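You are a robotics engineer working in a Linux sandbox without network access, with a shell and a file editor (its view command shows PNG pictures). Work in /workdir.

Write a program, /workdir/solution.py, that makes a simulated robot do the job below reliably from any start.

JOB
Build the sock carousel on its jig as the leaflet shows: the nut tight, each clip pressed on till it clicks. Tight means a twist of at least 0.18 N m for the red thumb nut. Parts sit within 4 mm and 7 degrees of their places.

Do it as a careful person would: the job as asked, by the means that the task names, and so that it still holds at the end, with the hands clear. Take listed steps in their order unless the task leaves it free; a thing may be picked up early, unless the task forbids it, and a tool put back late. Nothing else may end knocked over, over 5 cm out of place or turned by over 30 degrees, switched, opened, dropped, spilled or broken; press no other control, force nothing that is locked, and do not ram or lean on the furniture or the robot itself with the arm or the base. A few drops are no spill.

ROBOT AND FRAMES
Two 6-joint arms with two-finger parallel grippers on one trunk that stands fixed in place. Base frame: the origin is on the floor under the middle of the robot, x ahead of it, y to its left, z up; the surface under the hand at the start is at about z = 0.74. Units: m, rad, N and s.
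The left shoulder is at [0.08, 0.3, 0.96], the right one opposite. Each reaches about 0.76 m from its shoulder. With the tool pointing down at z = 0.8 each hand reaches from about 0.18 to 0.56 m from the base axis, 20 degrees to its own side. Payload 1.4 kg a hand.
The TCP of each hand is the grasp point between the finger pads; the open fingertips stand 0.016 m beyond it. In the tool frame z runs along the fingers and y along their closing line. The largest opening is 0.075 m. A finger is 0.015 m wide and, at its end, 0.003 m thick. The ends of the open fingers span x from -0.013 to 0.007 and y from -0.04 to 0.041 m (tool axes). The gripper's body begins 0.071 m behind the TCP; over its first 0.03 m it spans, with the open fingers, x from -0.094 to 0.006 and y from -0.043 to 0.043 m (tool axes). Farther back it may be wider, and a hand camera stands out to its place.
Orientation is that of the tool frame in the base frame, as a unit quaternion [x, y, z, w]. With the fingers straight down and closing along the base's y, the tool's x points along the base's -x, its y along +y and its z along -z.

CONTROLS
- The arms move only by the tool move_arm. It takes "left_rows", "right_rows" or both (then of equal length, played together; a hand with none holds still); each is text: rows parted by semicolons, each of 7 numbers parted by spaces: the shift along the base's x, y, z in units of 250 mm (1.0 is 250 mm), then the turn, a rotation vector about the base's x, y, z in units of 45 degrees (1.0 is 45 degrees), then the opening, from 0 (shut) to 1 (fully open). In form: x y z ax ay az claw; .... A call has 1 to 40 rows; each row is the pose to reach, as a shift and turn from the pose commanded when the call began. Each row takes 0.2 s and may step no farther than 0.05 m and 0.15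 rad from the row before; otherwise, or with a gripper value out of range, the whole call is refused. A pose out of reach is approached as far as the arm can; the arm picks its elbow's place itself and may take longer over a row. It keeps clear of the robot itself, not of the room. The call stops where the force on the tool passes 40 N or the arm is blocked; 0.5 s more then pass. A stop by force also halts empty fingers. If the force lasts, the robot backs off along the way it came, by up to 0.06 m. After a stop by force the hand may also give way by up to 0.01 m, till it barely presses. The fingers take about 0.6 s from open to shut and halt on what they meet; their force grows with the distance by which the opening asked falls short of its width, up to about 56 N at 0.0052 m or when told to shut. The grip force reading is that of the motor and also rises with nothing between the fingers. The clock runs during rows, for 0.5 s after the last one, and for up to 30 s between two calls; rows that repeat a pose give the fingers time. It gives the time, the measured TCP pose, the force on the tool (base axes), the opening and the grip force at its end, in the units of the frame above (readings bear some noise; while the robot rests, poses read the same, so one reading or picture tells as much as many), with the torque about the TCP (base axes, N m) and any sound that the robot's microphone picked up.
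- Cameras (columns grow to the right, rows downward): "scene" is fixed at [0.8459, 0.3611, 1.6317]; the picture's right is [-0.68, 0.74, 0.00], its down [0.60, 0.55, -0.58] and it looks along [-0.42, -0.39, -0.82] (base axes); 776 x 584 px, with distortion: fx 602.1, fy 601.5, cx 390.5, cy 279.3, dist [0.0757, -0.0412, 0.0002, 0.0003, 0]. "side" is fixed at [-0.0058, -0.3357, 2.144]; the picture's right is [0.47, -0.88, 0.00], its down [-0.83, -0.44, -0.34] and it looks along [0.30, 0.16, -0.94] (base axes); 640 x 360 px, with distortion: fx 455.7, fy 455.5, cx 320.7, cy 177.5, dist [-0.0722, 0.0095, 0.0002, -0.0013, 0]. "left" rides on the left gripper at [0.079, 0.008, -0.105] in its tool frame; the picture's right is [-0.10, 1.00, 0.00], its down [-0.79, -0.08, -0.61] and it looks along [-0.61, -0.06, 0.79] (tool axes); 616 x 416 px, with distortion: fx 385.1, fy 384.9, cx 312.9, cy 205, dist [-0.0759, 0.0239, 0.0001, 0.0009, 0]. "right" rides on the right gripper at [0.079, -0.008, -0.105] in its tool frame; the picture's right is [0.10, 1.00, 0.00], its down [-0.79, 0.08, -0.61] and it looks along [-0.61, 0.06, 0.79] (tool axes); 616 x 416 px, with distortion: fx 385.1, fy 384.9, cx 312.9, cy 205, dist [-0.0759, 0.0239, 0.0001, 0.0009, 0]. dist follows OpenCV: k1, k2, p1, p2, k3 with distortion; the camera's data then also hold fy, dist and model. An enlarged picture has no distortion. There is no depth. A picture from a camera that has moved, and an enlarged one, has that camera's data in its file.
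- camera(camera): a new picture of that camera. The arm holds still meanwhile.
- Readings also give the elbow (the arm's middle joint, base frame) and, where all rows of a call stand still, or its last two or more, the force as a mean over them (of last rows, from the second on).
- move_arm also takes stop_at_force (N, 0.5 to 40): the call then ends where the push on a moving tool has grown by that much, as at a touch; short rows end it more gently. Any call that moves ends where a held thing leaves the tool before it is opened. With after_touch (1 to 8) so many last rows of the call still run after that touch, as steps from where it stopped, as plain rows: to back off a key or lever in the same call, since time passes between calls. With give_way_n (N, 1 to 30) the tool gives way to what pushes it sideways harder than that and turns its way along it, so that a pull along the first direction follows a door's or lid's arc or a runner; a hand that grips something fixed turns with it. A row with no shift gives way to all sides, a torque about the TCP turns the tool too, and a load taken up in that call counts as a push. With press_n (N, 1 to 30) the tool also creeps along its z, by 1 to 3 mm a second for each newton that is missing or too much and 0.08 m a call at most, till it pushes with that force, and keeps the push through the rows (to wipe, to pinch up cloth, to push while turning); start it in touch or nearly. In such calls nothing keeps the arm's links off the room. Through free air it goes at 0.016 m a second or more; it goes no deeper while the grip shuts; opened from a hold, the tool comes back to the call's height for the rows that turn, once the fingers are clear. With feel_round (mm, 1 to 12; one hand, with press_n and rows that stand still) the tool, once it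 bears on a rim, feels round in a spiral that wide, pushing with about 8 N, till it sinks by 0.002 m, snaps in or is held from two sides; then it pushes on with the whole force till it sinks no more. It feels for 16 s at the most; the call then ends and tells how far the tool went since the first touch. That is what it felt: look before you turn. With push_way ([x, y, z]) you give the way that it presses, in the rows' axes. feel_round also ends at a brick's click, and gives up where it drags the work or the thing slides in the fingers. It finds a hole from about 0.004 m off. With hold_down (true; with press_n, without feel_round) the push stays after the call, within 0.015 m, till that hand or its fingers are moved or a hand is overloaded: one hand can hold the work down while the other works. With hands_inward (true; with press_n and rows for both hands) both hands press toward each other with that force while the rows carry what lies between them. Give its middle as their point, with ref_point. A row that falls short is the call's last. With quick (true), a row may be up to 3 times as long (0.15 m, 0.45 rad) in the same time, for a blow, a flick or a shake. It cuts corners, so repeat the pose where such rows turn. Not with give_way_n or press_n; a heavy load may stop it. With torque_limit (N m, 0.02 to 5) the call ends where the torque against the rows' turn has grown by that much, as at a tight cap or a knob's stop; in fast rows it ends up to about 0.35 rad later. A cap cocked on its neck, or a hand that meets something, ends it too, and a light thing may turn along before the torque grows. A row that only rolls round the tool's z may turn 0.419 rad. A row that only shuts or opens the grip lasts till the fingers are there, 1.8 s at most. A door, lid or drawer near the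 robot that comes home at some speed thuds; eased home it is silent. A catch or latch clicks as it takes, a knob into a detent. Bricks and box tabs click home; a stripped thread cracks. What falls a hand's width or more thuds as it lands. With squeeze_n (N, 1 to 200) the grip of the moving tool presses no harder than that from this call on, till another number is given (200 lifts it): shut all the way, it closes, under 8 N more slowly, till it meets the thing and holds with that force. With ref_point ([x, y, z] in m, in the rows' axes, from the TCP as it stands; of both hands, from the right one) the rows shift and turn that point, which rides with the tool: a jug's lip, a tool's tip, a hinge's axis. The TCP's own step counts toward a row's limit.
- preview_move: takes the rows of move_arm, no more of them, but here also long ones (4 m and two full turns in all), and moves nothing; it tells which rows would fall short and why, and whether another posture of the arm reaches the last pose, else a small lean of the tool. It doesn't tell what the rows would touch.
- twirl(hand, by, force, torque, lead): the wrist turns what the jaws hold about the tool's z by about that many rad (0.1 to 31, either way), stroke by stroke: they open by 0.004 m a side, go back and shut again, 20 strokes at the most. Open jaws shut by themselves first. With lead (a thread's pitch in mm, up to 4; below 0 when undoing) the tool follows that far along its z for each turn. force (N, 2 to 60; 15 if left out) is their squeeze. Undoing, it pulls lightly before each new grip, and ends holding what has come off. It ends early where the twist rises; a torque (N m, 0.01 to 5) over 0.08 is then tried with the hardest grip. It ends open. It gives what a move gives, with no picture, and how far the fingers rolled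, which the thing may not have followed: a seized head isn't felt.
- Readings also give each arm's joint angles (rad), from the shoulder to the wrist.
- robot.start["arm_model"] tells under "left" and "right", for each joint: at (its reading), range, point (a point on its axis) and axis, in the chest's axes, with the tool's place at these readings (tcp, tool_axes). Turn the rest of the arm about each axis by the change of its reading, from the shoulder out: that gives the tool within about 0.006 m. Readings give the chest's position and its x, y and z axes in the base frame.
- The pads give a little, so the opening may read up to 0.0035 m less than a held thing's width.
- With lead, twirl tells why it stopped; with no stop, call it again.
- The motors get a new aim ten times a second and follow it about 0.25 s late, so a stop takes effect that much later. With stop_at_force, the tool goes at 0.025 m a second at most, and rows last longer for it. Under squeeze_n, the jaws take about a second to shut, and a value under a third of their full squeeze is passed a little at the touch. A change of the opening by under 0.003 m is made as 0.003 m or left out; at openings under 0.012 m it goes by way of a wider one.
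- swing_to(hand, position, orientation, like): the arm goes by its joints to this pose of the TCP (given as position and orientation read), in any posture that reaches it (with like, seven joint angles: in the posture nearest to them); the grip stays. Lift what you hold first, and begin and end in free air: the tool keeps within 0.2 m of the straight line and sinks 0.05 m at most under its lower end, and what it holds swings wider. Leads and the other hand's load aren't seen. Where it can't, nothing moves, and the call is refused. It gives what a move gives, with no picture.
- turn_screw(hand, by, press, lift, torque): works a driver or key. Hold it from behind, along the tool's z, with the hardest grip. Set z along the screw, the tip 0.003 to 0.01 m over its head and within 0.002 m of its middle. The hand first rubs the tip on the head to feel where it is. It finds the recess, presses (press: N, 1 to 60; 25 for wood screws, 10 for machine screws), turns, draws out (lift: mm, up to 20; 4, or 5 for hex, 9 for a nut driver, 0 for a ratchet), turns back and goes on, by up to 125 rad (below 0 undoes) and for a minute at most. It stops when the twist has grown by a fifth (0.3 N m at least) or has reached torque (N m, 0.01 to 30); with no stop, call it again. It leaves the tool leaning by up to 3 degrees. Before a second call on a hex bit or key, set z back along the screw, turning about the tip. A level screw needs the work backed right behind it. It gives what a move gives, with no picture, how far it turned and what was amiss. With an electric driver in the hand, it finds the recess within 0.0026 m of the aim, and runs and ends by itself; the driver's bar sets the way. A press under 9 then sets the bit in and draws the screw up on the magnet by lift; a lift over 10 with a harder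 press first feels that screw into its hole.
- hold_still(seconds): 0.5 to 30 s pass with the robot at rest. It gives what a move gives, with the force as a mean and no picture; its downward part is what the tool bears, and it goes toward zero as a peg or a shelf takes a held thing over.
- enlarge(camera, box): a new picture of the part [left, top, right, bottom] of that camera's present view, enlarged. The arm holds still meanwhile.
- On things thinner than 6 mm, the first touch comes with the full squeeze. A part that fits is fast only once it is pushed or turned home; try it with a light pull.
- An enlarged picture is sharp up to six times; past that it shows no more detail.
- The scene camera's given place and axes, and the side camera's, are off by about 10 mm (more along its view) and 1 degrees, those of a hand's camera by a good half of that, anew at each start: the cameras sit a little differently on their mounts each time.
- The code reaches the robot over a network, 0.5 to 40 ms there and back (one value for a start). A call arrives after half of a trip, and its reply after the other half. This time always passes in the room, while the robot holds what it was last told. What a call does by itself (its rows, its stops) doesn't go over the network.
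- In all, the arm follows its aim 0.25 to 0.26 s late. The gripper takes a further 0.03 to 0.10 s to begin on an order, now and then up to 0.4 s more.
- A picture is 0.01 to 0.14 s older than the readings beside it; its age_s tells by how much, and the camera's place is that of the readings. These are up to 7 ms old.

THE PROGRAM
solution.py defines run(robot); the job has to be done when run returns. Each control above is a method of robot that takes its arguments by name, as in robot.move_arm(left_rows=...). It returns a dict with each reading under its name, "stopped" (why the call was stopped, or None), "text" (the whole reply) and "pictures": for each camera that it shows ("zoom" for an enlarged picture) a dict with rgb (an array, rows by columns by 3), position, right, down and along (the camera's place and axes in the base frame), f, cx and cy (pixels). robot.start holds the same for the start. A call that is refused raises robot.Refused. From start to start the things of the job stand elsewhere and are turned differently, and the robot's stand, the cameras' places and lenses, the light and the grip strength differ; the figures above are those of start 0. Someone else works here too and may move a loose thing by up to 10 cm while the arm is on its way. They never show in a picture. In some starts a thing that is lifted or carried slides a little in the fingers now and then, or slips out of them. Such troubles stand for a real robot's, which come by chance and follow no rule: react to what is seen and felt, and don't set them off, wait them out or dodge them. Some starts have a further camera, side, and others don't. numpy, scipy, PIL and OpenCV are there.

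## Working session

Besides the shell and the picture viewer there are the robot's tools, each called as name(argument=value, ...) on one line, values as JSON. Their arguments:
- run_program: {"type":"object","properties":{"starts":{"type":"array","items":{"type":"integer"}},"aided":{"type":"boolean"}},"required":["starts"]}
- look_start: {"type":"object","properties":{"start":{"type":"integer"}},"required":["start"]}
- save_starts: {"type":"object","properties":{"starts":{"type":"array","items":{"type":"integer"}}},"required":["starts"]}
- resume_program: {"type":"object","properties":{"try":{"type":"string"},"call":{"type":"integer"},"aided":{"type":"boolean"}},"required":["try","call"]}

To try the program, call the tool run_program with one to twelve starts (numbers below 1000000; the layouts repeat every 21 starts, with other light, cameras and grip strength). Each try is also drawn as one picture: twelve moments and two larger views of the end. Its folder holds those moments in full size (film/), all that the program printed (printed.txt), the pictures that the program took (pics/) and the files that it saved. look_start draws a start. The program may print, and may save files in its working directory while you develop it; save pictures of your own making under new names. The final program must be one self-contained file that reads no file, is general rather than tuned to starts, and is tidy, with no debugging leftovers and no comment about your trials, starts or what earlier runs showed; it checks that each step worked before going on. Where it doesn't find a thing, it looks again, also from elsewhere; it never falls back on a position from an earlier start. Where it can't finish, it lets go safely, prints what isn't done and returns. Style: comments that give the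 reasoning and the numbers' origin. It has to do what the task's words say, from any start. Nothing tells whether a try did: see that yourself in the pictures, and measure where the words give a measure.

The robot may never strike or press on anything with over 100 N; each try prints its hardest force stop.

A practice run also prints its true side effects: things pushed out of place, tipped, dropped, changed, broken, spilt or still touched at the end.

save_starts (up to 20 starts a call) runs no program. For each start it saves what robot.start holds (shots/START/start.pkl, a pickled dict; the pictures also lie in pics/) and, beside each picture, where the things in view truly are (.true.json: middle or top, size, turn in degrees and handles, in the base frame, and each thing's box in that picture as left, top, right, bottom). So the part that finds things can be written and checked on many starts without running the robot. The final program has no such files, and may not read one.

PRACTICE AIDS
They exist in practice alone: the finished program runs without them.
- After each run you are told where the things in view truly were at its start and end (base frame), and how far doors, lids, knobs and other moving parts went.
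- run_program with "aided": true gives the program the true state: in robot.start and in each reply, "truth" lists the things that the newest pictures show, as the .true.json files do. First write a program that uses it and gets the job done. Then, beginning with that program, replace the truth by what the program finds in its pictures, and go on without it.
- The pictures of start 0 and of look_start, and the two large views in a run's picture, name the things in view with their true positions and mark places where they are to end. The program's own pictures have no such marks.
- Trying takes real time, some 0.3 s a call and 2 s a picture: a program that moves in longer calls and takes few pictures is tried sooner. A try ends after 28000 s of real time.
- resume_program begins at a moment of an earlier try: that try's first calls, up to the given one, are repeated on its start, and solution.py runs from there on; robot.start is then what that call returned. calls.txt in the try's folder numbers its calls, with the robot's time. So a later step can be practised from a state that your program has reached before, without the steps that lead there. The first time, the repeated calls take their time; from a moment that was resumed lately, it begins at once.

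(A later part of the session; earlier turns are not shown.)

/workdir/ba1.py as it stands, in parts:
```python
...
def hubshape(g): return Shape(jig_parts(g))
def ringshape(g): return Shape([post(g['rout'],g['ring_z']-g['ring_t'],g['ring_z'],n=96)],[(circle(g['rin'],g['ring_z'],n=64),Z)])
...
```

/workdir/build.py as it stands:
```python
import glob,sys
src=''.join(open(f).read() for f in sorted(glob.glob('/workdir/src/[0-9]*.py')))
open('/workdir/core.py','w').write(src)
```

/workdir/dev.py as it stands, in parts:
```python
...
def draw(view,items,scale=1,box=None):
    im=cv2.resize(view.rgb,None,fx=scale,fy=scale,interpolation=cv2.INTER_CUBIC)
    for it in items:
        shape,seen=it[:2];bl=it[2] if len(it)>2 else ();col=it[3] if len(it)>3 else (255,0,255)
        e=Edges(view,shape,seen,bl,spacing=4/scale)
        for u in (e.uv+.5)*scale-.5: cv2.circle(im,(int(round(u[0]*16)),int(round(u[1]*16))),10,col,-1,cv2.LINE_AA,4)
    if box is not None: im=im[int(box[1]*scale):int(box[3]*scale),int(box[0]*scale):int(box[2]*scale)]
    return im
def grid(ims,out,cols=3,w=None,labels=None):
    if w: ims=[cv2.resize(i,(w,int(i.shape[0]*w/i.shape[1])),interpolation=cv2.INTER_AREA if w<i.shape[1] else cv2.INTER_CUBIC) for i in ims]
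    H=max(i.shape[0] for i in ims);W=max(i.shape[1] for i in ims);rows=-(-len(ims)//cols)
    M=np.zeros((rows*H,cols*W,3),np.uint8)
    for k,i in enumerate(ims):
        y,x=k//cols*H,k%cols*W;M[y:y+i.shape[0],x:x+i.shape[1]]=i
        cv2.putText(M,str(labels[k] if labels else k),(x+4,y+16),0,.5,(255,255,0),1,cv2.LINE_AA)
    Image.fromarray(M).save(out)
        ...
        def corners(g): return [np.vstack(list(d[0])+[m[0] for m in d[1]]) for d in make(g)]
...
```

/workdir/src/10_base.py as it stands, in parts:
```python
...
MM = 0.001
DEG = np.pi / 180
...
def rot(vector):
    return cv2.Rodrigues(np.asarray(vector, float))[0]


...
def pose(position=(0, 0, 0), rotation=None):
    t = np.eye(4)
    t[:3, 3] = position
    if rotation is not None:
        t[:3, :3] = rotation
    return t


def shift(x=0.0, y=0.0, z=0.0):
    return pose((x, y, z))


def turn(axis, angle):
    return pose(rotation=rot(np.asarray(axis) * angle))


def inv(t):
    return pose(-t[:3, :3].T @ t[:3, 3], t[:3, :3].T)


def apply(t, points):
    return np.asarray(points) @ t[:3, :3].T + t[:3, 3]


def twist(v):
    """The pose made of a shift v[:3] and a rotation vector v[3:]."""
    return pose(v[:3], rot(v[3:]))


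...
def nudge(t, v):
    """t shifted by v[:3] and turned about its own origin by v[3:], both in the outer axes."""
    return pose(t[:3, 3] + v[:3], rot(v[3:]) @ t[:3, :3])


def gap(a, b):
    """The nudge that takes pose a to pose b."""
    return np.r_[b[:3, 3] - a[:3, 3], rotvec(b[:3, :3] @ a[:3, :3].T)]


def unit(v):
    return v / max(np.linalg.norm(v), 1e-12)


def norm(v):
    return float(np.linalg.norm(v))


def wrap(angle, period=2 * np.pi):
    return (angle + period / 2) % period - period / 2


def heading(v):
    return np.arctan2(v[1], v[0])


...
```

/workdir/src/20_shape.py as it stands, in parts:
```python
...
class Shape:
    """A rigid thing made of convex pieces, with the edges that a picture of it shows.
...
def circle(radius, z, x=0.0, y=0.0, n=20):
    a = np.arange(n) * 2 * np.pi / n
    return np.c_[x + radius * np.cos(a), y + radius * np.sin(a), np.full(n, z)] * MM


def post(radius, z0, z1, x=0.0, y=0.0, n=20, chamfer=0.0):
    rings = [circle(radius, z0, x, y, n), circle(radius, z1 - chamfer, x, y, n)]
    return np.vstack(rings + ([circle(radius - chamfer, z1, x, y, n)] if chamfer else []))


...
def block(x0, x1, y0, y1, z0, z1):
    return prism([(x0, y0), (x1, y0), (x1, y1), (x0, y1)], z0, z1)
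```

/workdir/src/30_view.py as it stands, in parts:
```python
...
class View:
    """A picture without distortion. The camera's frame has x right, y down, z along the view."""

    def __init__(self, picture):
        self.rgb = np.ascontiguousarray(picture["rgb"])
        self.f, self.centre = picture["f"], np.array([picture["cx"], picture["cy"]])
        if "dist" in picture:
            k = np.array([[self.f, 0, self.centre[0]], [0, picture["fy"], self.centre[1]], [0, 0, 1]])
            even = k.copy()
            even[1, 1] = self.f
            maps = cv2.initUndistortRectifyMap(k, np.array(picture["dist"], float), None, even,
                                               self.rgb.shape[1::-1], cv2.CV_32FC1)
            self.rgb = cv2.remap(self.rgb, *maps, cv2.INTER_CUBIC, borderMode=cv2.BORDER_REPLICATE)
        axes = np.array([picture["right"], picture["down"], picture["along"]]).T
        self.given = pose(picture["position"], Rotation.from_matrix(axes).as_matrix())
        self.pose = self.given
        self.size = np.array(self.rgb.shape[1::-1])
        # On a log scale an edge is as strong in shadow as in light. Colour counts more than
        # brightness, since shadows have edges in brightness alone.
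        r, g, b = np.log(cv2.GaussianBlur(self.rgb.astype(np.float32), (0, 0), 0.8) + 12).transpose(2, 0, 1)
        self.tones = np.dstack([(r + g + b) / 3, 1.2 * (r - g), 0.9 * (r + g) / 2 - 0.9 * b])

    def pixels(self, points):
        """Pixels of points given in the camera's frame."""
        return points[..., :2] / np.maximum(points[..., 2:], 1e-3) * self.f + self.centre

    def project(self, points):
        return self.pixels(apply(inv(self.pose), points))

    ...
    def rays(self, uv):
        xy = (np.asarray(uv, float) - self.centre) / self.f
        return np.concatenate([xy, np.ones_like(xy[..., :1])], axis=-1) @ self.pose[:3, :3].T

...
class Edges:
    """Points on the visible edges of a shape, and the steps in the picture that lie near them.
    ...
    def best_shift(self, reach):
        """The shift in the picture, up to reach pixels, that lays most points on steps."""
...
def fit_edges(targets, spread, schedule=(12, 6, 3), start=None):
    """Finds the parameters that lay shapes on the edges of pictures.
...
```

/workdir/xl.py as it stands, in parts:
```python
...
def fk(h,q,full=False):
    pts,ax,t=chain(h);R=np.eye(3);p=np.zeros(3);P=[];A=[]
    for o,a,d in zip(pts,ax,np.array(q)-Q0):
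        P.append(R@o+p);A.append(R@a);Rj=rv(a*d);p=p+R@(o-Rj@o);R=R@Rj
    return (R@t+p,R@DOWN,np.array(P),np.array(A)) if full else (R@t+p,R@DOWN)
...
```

View /workdir/v/a.png

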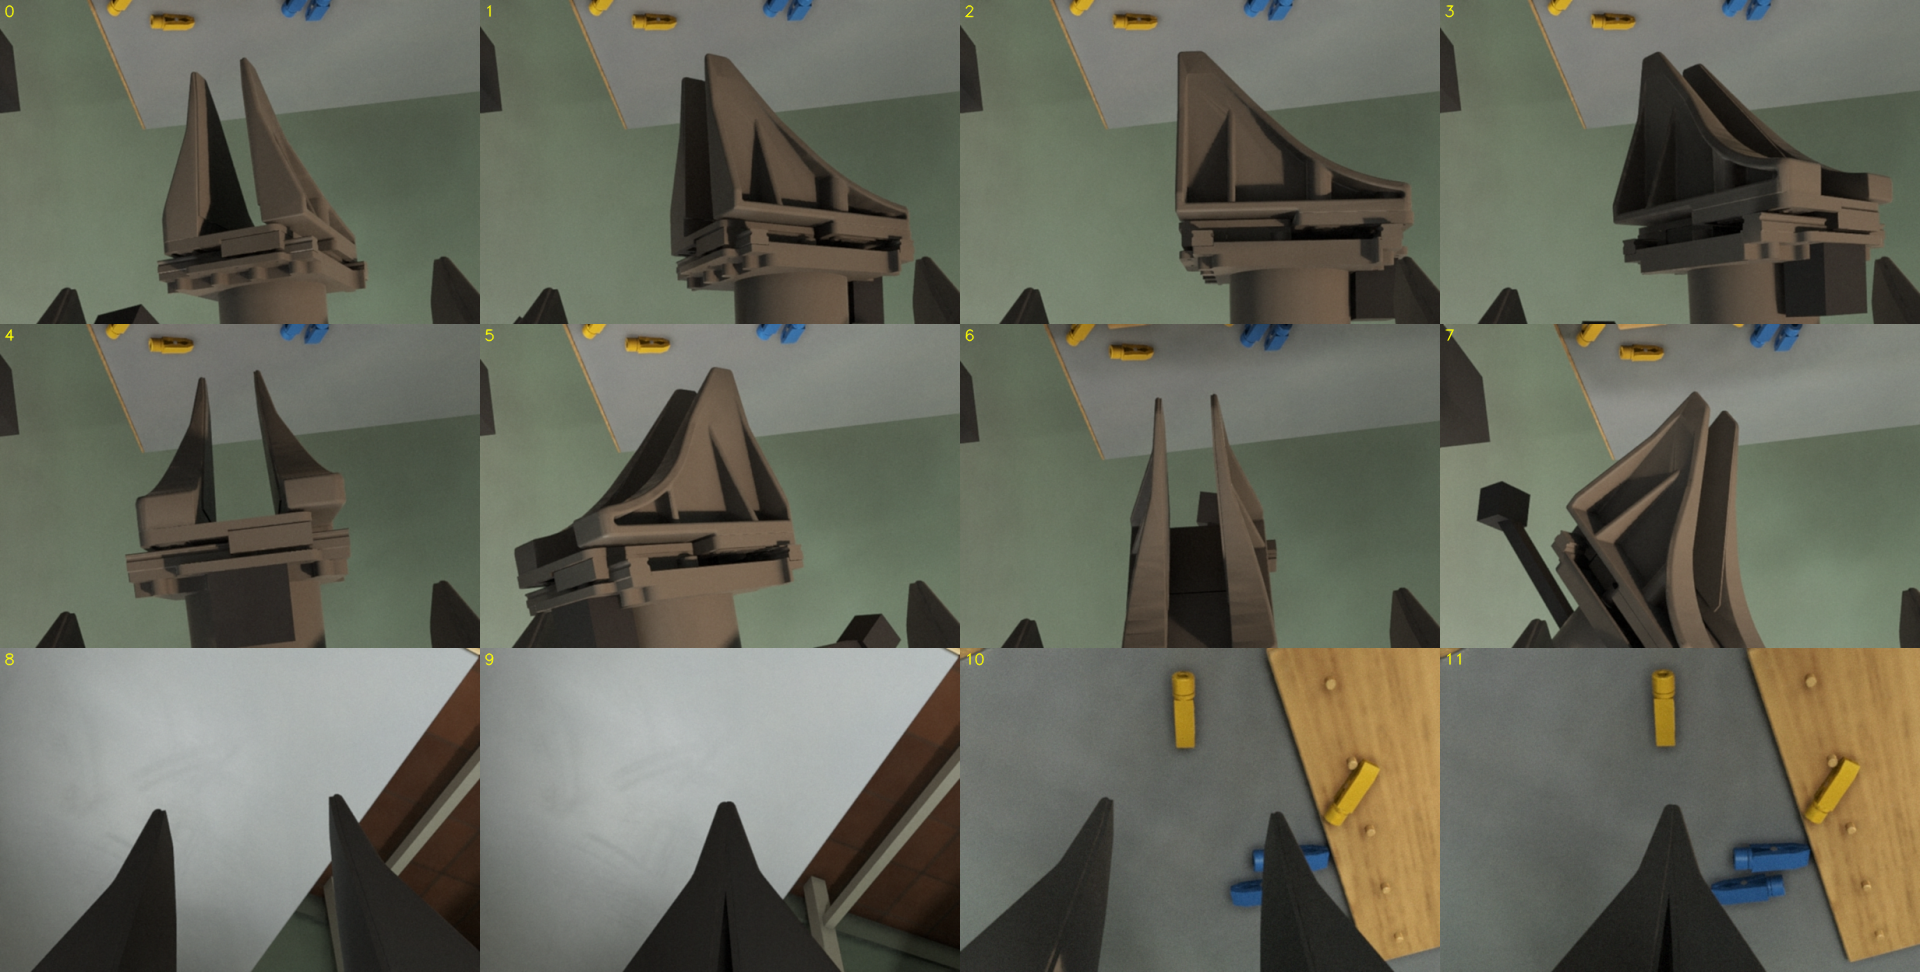

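View /workdir/v/b.png

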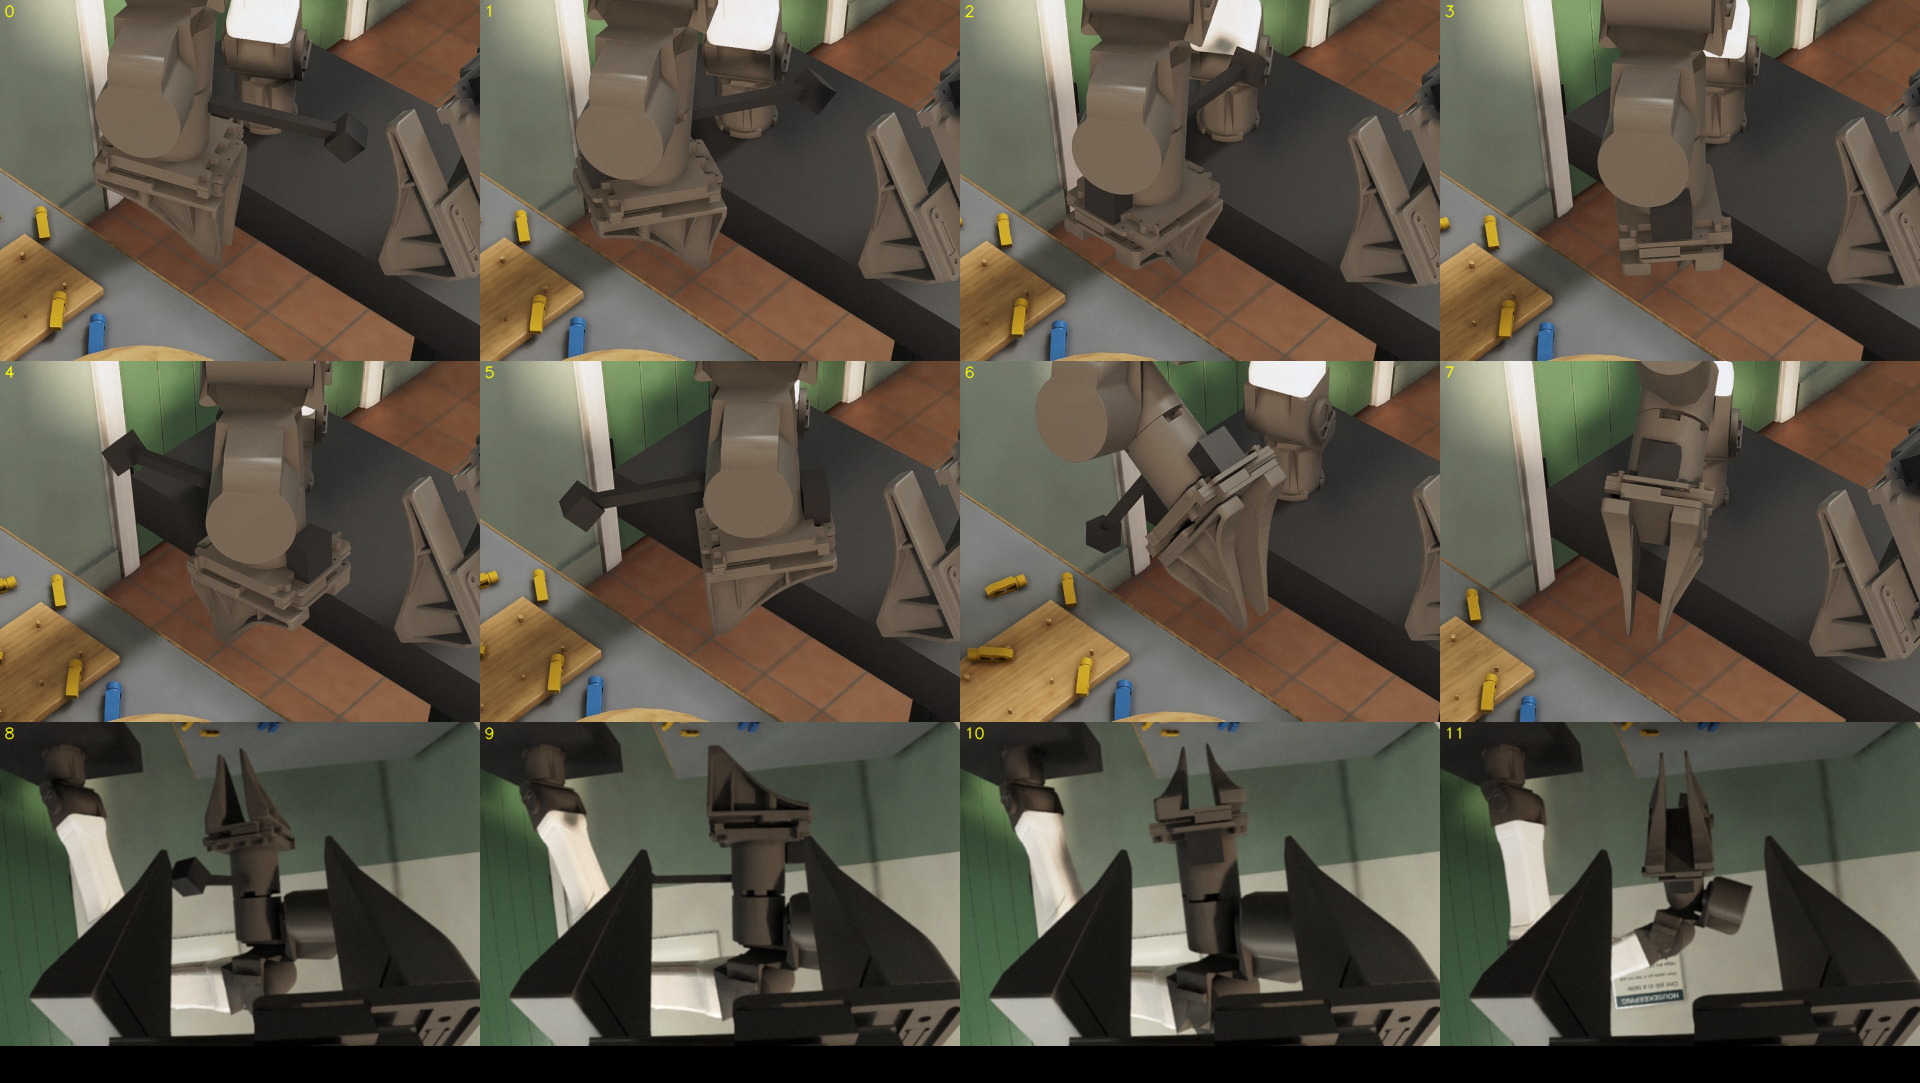

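View /workdir/v/c.png

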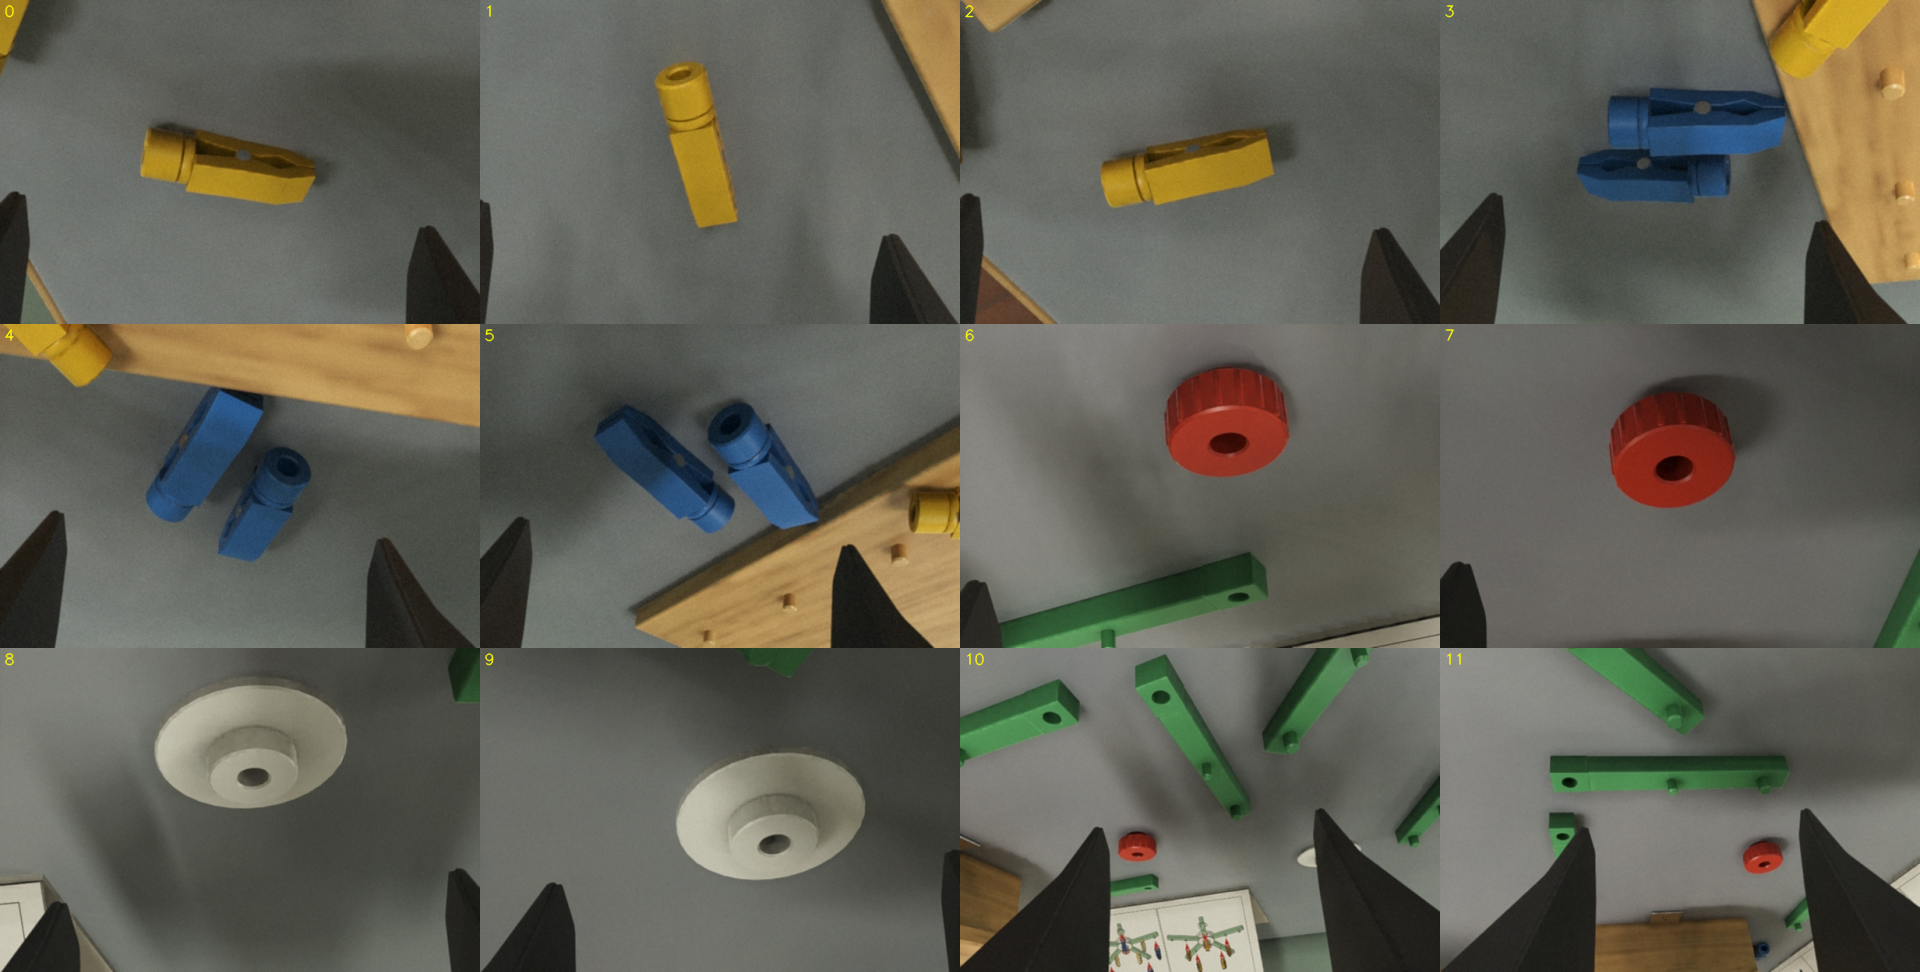

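```bash
cd /workdir
cat > src/40_arm.py <<'EOF'


# ---------------------------------------------------------------- the arms and their calibration

SIDE = {"left": 1, "right": -1}
# Joint ranges, link lengths and offsets are those of robot.start["arm_model"].
LOW = np.array([-2.583, -1.536, 0.035, -1.536, 0.035, -2.059])
HIGH = np.array([3.019, 2.059, 3.054, 1.536, 3.107, 2.059])
UPRIGHT = np.array([0, 0, 1, 1, 1, 0]) * np.pi / 2
UPPER_ARM, FOREARM, FOREARM_KINK = 0.264, np.hypot(0.245, 0.06), np.arctan2(0.06, 0.245)
WRIST, TOOL_LENGTH, TOOL_OFFSET = 0.074, 0.1663, 0.044
DOWN = np.diag([-1.0, 1.0, -1.0])
# A hand's camera in its tool frame, as the pictures' data give it.
MOUNT = {"left": twist(np.array([78.75, 7.95, -105.1, -495.8, -547.0, 1602.3]) * MM),
         "right": twist(np.array([79.4, -8.1, -104.8, -534.2, -484.0, 1415.9]) * MM)}


def arm_base(hand):
    return np.array([0.06, 0.3 * SIDE[hand], 0.96])


def chain(hand, q):
    """The tool's pose, and a point on each joint's axis and that axis, at joint angles q."""
    s = SIDE[hand]
    out = np.array([np.cos(q[0]), -s * np.sin(q[0]), 0])
    side = np.array([-out[1], out[0], 0])

    def lean(angle):
        return np.sin(angle) * out + np.cos(angle) * Z

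    pitch = q[1] + q[2] + q[3]
    ahead, wrist_axis = lean(pitch), lean(pitch - np.pi / 2)
    shoulder = arm_base(hand) + 0.02 * out
    elbow = shoulder + UPPER_ARM * lean(q[1])
    knuckle = elbow + FOREARM * lean(q[1] + q[2] - FOREARM_KINK)
    wrist = knuckle + WRIST * ahead
    swing, roll = s * (q[4] - np.pi / 2), -s * q[5]
    z = np.cos(swing) * ahead + np.sin(swing) * side
    across = np.cos(swing) * side - np.sin(swing) * ahead
    x = -np.cos(roll) * wrist_axis + np.sin(roll) * across
    y = np.sin(roll) * wrist_axis + np.cos(roll) * across
    tool = pose(wrist + TOOL_LENGTH * z + TOOL_OFFSET * x, np.array([x, y, z]).T)
    return (tool, np.array([arm_base(hand), shoulder, elbow, knuckle, wrist, wrist]),
            np.array([-s * Z, side, side, side, s * wrist_axis, -s * z]))


def forward(hand, q):
    return chain(hand, q)[0]


def inverse(hand, tool):
    """The joint angles for a tool pose, elbow up; None where the arm is too short."""
    s = SIDE[hand]
    x, z = tool[:3, 0], tool[:3, 2]
    wrist = tool[:3, 3] - TOOL_LENGTH * z - TOOL_OFFSET * x - arm_base(hand)
    azimuth = heading(wrist)
    out = np.array([np.cos(azimuth), np.sin(azimuth), 0])
    side = np.array([-out[1], out[0], 0])
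    pitch = wrap(np.arctan2(z @ out, z[2]) - np.pi) + np.pi
    r, h = wrist @ out - 0.02 - WRIST * np.sin(pitch), wrist[2] - WRIST * np.cos(pitch)
    d = np.hypot(r, h)
    if not 0.05 < d < UPPER_ARM + FOREARM:
        return None
    shoulder = np.arctan2(r, h) - np.arccos((UPPER_ARM ** 2 + d * d - FOREARM ** 2) / (2 * UPPER_ARM * d))
    elbow = np.arccos((d * d - UPPER_ARM ** 2 - FOREARM ** 2) / (2 * UPPER_ARM * FOREARM)) + FOREARM_KINK
    swing = np.arcsin(np.clip(z @ side, -1, 1))
    ahead = np.sin(pitch) * out + np.cos(pitch) * Z
    wrist_axis = np.sin(pitch) * Z - np.cos(pitch) * out
    roll = np.arctan2(x @ (np.cos(swing) * side - np.sin(swing) * ahead), -x @ wrist_axis)
    return np.array([-s * azimuth, shoulder, elbow, pitch - shoulder - elbow, np.pi / 2 + s * swing, -s * roll])


def jacobian(hand, q, point=None):
    """How a point that rides on the tool shifts, and the tool turns, for each joint."""
    tool, points, axes = chain(hand, q)
    return np.vstack([np.cross(axes, (tool[:3, 3] if point is None else point) - points).T, axes.T])


def gravity(hand, q):
    """The joints' torques from the arm's own weight, with masses guessed from its size."""
    tool, points, axes = chain(hand, q)
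    centres = np.array([points[0], *((points[1:4] + points[2:5]) / 2), points[5], apply(tool, [-0.044, 0, -0.09])])
    masses = np.triu(np.tile([0, 1.4, 1.0, 0.45, 0.4, 0.7], (6, 1)))
    lever = masses @ centres - masses.sum(axis=1)[:, None] * points
    return 9.81 * (lever[:, 0] * axes[:, 1] - lever[:, 1] * axes[:, 0])


def cross_matrix(v):
    return np.array([[0, -v[2], v[1]], [v[2], 0, -v[0]], [-v[1], v[0], 0]])


def moved_with(origin, point):
    """The nudge at point that goes with a nudge of a rigid body at origin."""
    m = np.eye(6)
    m[:3, 3:] = -cross_matrix(point - origin)
    return m


def both(rotation):
    return np.kron(np.eye(2), rotation[:3, :3])


class Calibration:
    """Where the joints, the cameras and the jig truly are, fitted to all pictures of the jig.

    A joint's true angle is its reading plus five terms: an offset, a sag with the load, a slack
    that the load takes up, a slack that trails the last motion, and a scale error."""

    JOINT_MEAN = np.array([[0, 0, 0, 0, 0, 0], [0, 0.02, 0, 0.4, 0.2, 0], [0, 0, 0, 0, 0.1, 0],
                           [-0.13, -0.02, 0, -0.02, -0.08, -0.25], [0, 0, 0, 0, 0, 0]]) * DEG
    JOINT_SPREAD = np.array([[1.2, 1, 1, 3.5, 2, 4], [0.01, 0.05, 0.1, 0.4, 0.4, 0.01],
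                             [0.01, 0.01, 0.01, 0.1, 0.1, 0.01], [0.06, 0.03, 0.05, 0.05, 0.05, 0.15],
                             [0.3, 0.3, 0.3, 0.3, 0.3, 0.15]]) * DEG
    # What these terms leave unexplained in one posture, as joint angles.
    LEFT_OVER = np.array([0.08, 0.06, 0.06, 0.1, 0.1, 0.15]) * DEG
    SLOTS = {"left": slice(0, 36), "right": slice(36, 72), "scene": slice(72, 78), "side": slice(78, 84),
             "jig": slice(84, 90)}

    def __init__(self):
        hand_mean = np.r_[self.JOINT_MEAN.ravel(), np.zeros(6)]
        hand_spread = np.r_[self.JOINT_SPREAD.ravel(), [5 * MM] * 3, [0.6 * DEG] * 3]
        fixed_spread = [10 * MM, 10 * MM, 20 * MM] + [1 * DEG] * 3
        self.mean = np.r_[hand_mean, hand_mean, np.zeros(18)]
        # The jig stands level on the table; its place on it is open.
        self.spread = np.r_[hand_spread, hand_spread, fixed_spread, fixed_spread,
                            0.05, 0.05, 1.5 * MM, 1e-4, 1e-4, 1.0]
        self.x = self.mean.copy()
        self.covariance = np.diag(self.spread ** 2)
        self.jig_guess = np.eye(4)
        self.sightings = []

    @property
    def jig(self):
        return nudge(self.jig_guess, self.x[self.SLOTS["jig"]])

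    @staticmethod
    def terms(hand, q, trail):
        load = gravity(hand, q)
        return np.array([np.ones(6), load, np.tanh(load / 0.05), trail, q - UPRIGHT])

    def error(self, hand, terms):
        return (self.x[self.SLOTS[hand]][:30].reshape(5, 6) * terms).sum(axis=0)

    def true_joints(self, hand, q, trail=np.zeros(6)):
        return q + self.error(hand, self.terms(hand, q, trail))

    def read_joints(self, hand, q):
        """The readings at which the joints truly stand at q."""
        return 2 * q - self.true_joints(hand, 2 * q - self.true_joints(hand, q)) - (
            self.true_joints(hand, q) - q)

    def mount(self, camera):
        error = twist(self.x[self.SLOTS[camera]][-6:])
        return MOUNT[camera] @ error if camera in MOUNT else error

    def camera(self, view):
        if view.camera in MOUNT:
            return forward(view.camera, view.q + self.error(view.camera, view.terms)) @ self.mount(view.camera)
        return view.given @ self.mount(view.camera)

    def predict(self, view, thing):
        """The pose of the jig or of the camera's own hand in the camera's frame, how it changes
        with the unknowns, and the covariance that the model leaves unexplained."""
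        camera = self.camera(view)
        rates, noise = np.zeros((6, len(self.x))), np.diag([0.2 * MM] * 3 + [0.05 * DEG] * 3) ** 2
        seen = inv(camera) @ self.jig if thing == "jig" else inv(self.mount(view.camera))
        slot = self.SLOTS[view.camera]
        rates[:, slot.stop - 6:slot.stop] = -moved_with(np.zeros(3), seen[:3, 3])
        if thing == "jig":
            rates[:, self.SLOTS["jig"]] = both(camera.T)
            if view.camera in MOUNT:
                joints = -both(camera.T) @ jacobian(view.camera, view.q, self.jig[:3, 3])
                rates[:, slot.start:slot.start + 30] = np.tile(joints, 5) * view.terms.ravel()
                noise += joints @ np.diag(self.LEFT_OVER ** 2) @ joints.T
        return seen, rates, noise

    def add(self, view, thing, seen, covariance):
        self.sightings.append((view.without_picture(), thing, seen, covariance))
        for _ in range(3 if len(self.sightings) < 20 else 1):
            info = np.diag(self.spread ** -2)
            pull = info @ (self.mean - self.x)
            for view, thing, seen, covariance in self.sightings:
                expected, rates, noise = self.predict(view, thing)
                miss = gap(expected, seen)
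                weight = np.linalg.inv(covariance + noise)
                # A sighting that stays far from the rest is a wrong match: it counts for less.
                unsure = covariance + noise + rates @ self.covariance @ rates.T
                weight /= 1 + (miss @ np.linalg.solve(unsure, miss) / 25) ** 2
                info += rates.T @ weight @ rates
                pull += rates.T @ weight @ miss
            self.x += np.linalg.solve(info, pull)
        self.covariance = np.linalg.inv(info)
EOF
python3 - <<'EOF'
import re
s=open('src/40_arm.py').read()
s=s.replace('''        return 2 * q - self.true_joints(hand, 2 * q - self.true_joints(hand, q)) - (
            self.true_joints(hand, q) - q)
''','''        guess = 2 * q - self.true_joints(hand, q)
        return guess + q - self.true_joints(hand, guess)
''')
open('src/40_arm.py','w').write(s)
s=open('src/30_view.py').read()
s=s.replace('''    def __init__(self, picture):
''','''    def __init__(self, picture, camera=None):
        self.camera, self.q, self.terms = camera, None, None
''')
s=s.replace('''    def pixels(self, points):''','''    def without_picture(self):
        return SimpleNamespace(camera=self.camera, q=self.q, terms=self.terms, given=self.given)

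    def pixels(self, points):''')
open('src/30_view.py','w').write(s)
s=open('src/10_base.py').read()
s="from types import SimpleNamespace\n\n"+s
open('src/10_base.py','w').write(s)
EOF
python3 build.py; cat > cal1.py <<'EOF'
from ba1 import *
import xl,time
def views(path):
    L=pickle.load(open(path,'rb'));prev={};V=[]
    for l in L:
        h=l['cam'];v=View(l['pic'],h);v.tag=l['tag'];v.read=l['read']
        if h in MOUNT:
            v.q=inverse(h,v.given@inv(MOUNT[h]));q0,tr=prev.get(h,(v.q,np.zeros(6)));tr=np.clip(tr+(v.q-q0)/.003,-1,1);prev[h]=(v.q,tr)
            v.terms=Calibration.terms(h,v.q,tr)
        V.append(v)
    return V
if __name__=='__main__':
  for h in SIDE:
    q=LOW+(HIGH-LOW)*np.random.uniform(.3,.7,6);print(np.abs(forward(h,q)-pose(*xl.fk(h,q))).max(),np.abs(inverse(h,forward(h,q))-q).max(),np.abs(chain(h,q)[2]-xl.fk(h,q,True)[3]).max())
  data=pickle.load(open('kin1.pkl','rb'));G0=pickle.load(open('G.pkl','rb'));G0.update(pin_c=0,stud_h=34.3,stud_c=.0)
  for scale in(.98,.985,.99,.995):
   G={k:v*scale for k,v in G0.items()};HUB,RING=hubshape(G),ringshape(G)
   for st in(0,8):
    V=[v for v in views(f'runs/004_start{st}/log.pkl') if v.tag=='cal'];D=data[st,'right'][0]+data[st,'left'][0]
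    cal=Calibration();J=data[st,'right'][2];cal.jig_guess=pose((*J[:2,3],.82),rot(Z*heading(J[:3,0])));t=time.time();err=[]
    for v,d in zip(V,D):
        S=d['S'].copy();S[:3,3]*=scale
        err.append(gap(cal.predict(v,'jig')[0],S));cal.add(v,'jig',S,d['C'])
    r=np.array([gap(cal.predict(s[0],'jig')[0],s[2]) for s in cal.sightings])
    print(scale,st,'rms',np.sqrt((r**2).mean(0))*np.r_[[1e3]*3,[57.3]*3],cal.jig[:3,3],round(time.time()-t,1))
    if scale==.99:
        pickle.dump(cal,open(f'cal{st}.pkl','wb'));print(np.round(np.linalg.norm(np.array(err)[:,:3],axis=1)*1e3,1))
        for h in SIDE: x=cal.x[cal.SLOTS[h]];print(np.round(x[:30].reshape(5,6)/DEG,2).tolist(),x[30:33]*1e3,np.sqrt(np.diag(cal.covariance))[cal.SLOTS[h]][30:33]*1e3)
EOF
python3 cal1.py
```

```text
3.885780586188048e-16 2.220446049250313e-16 2.7755575615628914e-16
3.3306690738754696e-16 1.3322676295501878e-15 1.1102230246251565e-16
0.98 0 rms [0.5588 0.5582 0.5863 0.153  0.1813 0.1528] [ 0.4736 -0.1135  0.8185] 0.7
0.98 8 rms [0.5213 0.5799 0.5477 0.1345 0.1428 0.1356] [ 0.4222 -0.1635  0.8195] 0.7
0.985 0 rms [0.556  0.558  0.5678 0.149  0.1748 0.15  ] [ 0.474  -0.113   0.8185] 0.7
0.985 8 rms [0.5193 0.5726 0.5574 0.1313 0.1341 0.1337] [ 0.4228 -0.1632  0.8195] 0.6
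0.99 0 rms [0.5625 0.5617 0.5575 0.1457 0.1692 0.1479] [ 0.4744 -0.1126  0.8185] 0.7
[12.6  5.1  1.4  0.5  1.7  0.5  1.2  0.9  1.9  1.   1.4  1.8  0.8  0.6  0.8  0.7  0.3  1.3  1.   1.5  1.3  0.8  0.9  0.9  0.7  1.4 25.7  4.6  3.9  2.6  0.6  2.   1.7
  2.1  1.4  0.7  0.7  1.1  1.4  1.8  0.5  0.9  0.3  1.8  1.4  0.6  1.1  1.2  1.1  1.   0.8  0.8]
[[1.95, -0.11, -0.15, -4.08, 1.35, 0.6], [0.0, 0.05, -0.09, 0.28, 0.17, 0.0], [0.0, -0.0, -0.0, -0.0, 0.12, 0.0], [-0.12, -0.0, 0.03, -0.0, -0.06, -0.26], [-0.02, 0.24, 0.26, -0.06, 0.04, 0.04]] [-0.1942  3.004  -1.1364] [1.2033 0.6812 0.8985]
[[-1.89, -0.28, -0.22, -1.14, -0.66, -3.11], [0.0, 0.03, 0.03, 0.19, 0.1, 0.0], [0.0, -0.0, -0.0, 0.04, 0.08, 0.0], [-0.15, -0.04, -0.0, 0.0, -0.08, -0.29], [0.22, 0.19, 0.34, 0.01, 0.11, 0.01]] [ 4.5141  3.0439 -6.1607] [1.2439 0.5231 0.6577]
0.99 8 rms [0.5251 0.5683 0.5742 0.1289 0.127  0.1327] [ 0.4233 -0.1628  0.8195] 0.7
[ 3.6  2.2  1.9  1.8  0.9  1.4  0.3  0.2  1.2  0.6  0.6  0.2  1.4  1.2  0.5  0.9  0.9  1.   0.5  1.2  1.   1.4  0.7  1.   0.8  0.5 25.8  5.2  0.8  2.3  2.9  3.8  1.1
  1.1  1.6  1.5  0.8  2.4  1.5  0.8  0.4  2.5  0.8  1.5  1.4  1.2  1.2  1.1  1.5  1.1  1.   2.9]
[[1.95, 0.2, -0.68, -4.13, -0.56, -6.3], [0.0, 0.04, -0.08, 0.24, 0.27, -0.0], [0.0, 0.0, -0.0, -0.0, 0.11, -0.0], [-0.17, -0.05, -0.02, -0.01, -0.08, -0.25], [0.14, 0.22, 0.13, -0.1, -0.09, 0.1]] [ 0.0484 -4.837   3.033 ] [1.2395 0.6768 0.8342]
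[[-1.51, 0.02, -0.9, -0.03, 1.29, 0.2], [0.0, 0.03, 0.0, 0.16, 0.2, 0.0], [0.0, 0.0, -0.0, -0.04, 0.14, 0.0], [-0.15, -0.02, -0.02, -0.05, -0.11, -0.31], [-0.11, 0.11, 0.39, -0.06, 0.11, 0.04]] [ 5.4299 -5.5413 -2.375 ] [1.2854 0.445  0.5507]
0.995 0 rms [0.5781 0.5693 0.5559 0.1431 0.1645 0.1464] [ 0.4748 -0.1122  0.8186] 0.6
0.995 8 rms [0.5385 0.5669 0.5976 0.1272 0.1216 0.1326] [ 0.4239 -0.1625  0.8194] 0.6
```

```bash
cd /workdir; cat > ba3.py <<'EOF'
from cal1 import *
cal=pickle.load(open('cal0.pkl','rb'));V=views('runs/005_start0/log.pkl')
for v in V: v.pose=cal.camera(v)
def arm(g): return [([block(g['x0'],g['x0']+124,-g['w'],g['w'],0,g['h']),post(g['r1'],g['h'],g['top1'],g['a'],n=16,chamfer=.5),post(g['r2'],g['h'],g['top2'],g['b'],n=16,chamfer=.5)],[(circle(g['hole'],g['h']),Z)])]
def clip(g):
    body=np.array([(sx*t,sy*g['w'],z) for sx in(1,-1) for sy in(1,-1) for t,z in((g['t'],g['z0']),(g['t2'],g['z1']),(g['tip'],g['L']))])*MM
    return [([post(g['r'],0,g['zs'],n=24),body],[(circle(g['hole'],0),-Z)])]
def disc(g): return [([post(g['r'],0,g['t'],n=40),post(g['rb'],g['t'],g['h'],n=32)],[(circle(g['hole'],g['h']),Z)])]
def nut(g): return [([post(g['r'],0,g['h'],n=32)],[(circle(g['hole'],g['h']),Z)])]
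def lying(c,yaw,L,flip,roll=0):
    return pose(c,rot(Z*(yaw*DEG+flip*np.pi))@rot(Y*93*DEG))@turn(Z,roll)@shift(z=-L/2*MM)
jobs={'arm':(arm,dict(x0=-8,w=7,h=12,r1=2.5,r2=3.5,a=55,b=107,top1=20,top2=20,hole=3.4),[pose((.434,.199,.74),rot(Z*(5*DEG+f*np.pi)))@shift(-.054) for f in(0,1)],[]),
'yel':(clip,dict(r=7,zs=10,t=6,t2=5.9,w=5.5,z0=13,z1=38,tip=3,L=47,hole=2.8),[lying((.316,-.515,.746),-21,47,f) for f in(0,1)],['L']),
'blue':(clip,dict(r=8.5,zs=10,t=7.5,t2=7.4,w=7,z0=13,z1=45,tip=3.5,L=56,hole=3.8),[lying((.453,-.486,.748),69,56,f) for f in(0,1)],['L']),
'disc':(disc,dict(r=28,t=4,rb=12,h=12,hole=4.5),[pose((.618,.261,.74))],['r']),
'nut':(nut,dict(r=14,h=14,hole=4),[pose((.516,.119,.74))],['r'])}
ims=[];out={}
for tag,(make,g,starts,fixed) in jobs.items():
    vs=[v for v in V if v.tag==tag];vf=[v for v in V if v.tag==tag+'_full'];sh=Shape(*make(g)[0]);best=None
    for P in starts:
        mid=sh.corners.mean(0)
        A=np.zeros((3,3));b=np.zeros(3)
        for v in vf:
            d,sc=Edges(v,sh,inv(v.pose)@P,(),2).best_shift(25);r=unit(v.rays(v.project(apply(P,mid))+d));N=np.eye(3)-np.outer(r,r);A+=N;b+=N@v.pose[:3,3]
        P=nudge(P,np.r_[np.linalg.solve(A,b)-apply(P,mid),0,0,0])
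        x,C,s=fit_edges([(v,sh,(lambda x,v=v:inv(v.pose)@nudge(P,x)),()) for v in vs],[.005,.005,.003,.03,.03,.1],(14,10,8,6))
        if best is None or np.mean(s)>best[0]: best=np.mean(s),nudge(P,x)
    P=best[1];items=[dict(views=[(v,np.eye(4),[(F75,inv(cal.mount(v.camera)),.002)])],S=inv(v.pose)@P,prior=(.002,.002,.0005,.003,.003,.003)) for v in vs]
    print(tag,best[0])
    for reach in(8,6,4,3): g=ba(items,make,g,[k for k in g if k not in fixed],3,reach)
    sh=Shape(*make(g)[0]);mid=(sh.corners.min(0)+sh.corners.max(0))/2
    print('  centre',np.array([apply(v.pose@i['S'],mid) for v,i in zip(vs,items)]).mean(0),np.array([apply(v.pose@i['S'],mid) for v,i in zip(vs,items)]).std(0)*1e3,P[:3,2],P[:3,0])
    for v,i in list(zip(vs,items))[:3 if tag in('yel','blue') else 2]:
        u=v.pixels(apply(i['S'],mid));h=110 if tag!='arm' else 130;u=np.clip(u,[h*1.3,h],[616-h*1.3,416-h])
        ims.append(draw(v,[(sh,i['S'])],2,[u[0]-h*1.3,u[1]-h,u[0]+h*1.3,u[1]+h]))
    out[tag]=g
grid(ims,'v/a.png',4,480);pickle.dump(out,open('parts.pkl','wb'))
EOF
python3 ba3.py | awk '/^score/{l=$0;next}{if(l)print l;l="";print}'
```

```text
arm 0.4105890603248035
score 0.674 {'x0': -5.73, 'w': 6.96, 'h': 10.68, 'r1': 2.51, 'r2': 3.44, 'a': 57.43, 'b': 108.6, 'top1': 18.78, 'top2': 18.78, 'hole': 3.5}
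  centre [0.4477 0.1888 0.745 ] [1.6755 0.8445 1.9391] [0.0151 0.0482 0.9987] [ 0.998  0.06  -0.018]
yel 0.3565258856606328
score 0.703 {'r': 6.52, 'zs': 9.91, 't': 6.04, 't2': 5.0, 'w': 5.85, 'z0': 12.89, 'z1': 39.57, 'tip': 2.35, 'L': 47.0, 'hole': 2.66}
  centre [ 0.3119 -0.5259  0.7466] [0.9566 0.4219 0.2311] [ 0.9271 -0.3735 -0.0307] [-0.0407 -0.0189 -0.999 ]
blue 0.3271082021234985
score 0.664 {'r': 8.33, 'zs': 9.94, 't': 7.73, 't2': 6.43, 'w': 7.5, 'z0': 12.76, 'z1': 46.27, 'tip': 3.13, 'L': 56.0, 'hole': 3.73}
  centre [ 0.4499 -0.5016  0.745 ] [0.7008 0.8993 1.0267] [ 0.3855  0.9201 -0.0691] [-0.0363 -0.0597 -0.9976]
disc 0.02758841578661625
score 0.028 {'r': 28.0, 't': 5.18, 'rb': 12.37, 'h': 13.19, 'hole': 4.25}
  centre [0.6216 0.2534 0.7414] [0.9997 0.3609 0.5044] [ 0.0123 -0.0042  0.9999] [ 0.9998  0.0139 -0.0123]
nut 0.17996524830632366
score 0.297 {'r': 14.0, 'h': 12.34, 'hole': 4.2}
  centre [0.5307 0.1079 0.7433] [0.6625 1.1571 1.293 ] [0.0148 0.0021 0.9999] [ 0.9992  0.0375 -0.0148]
```

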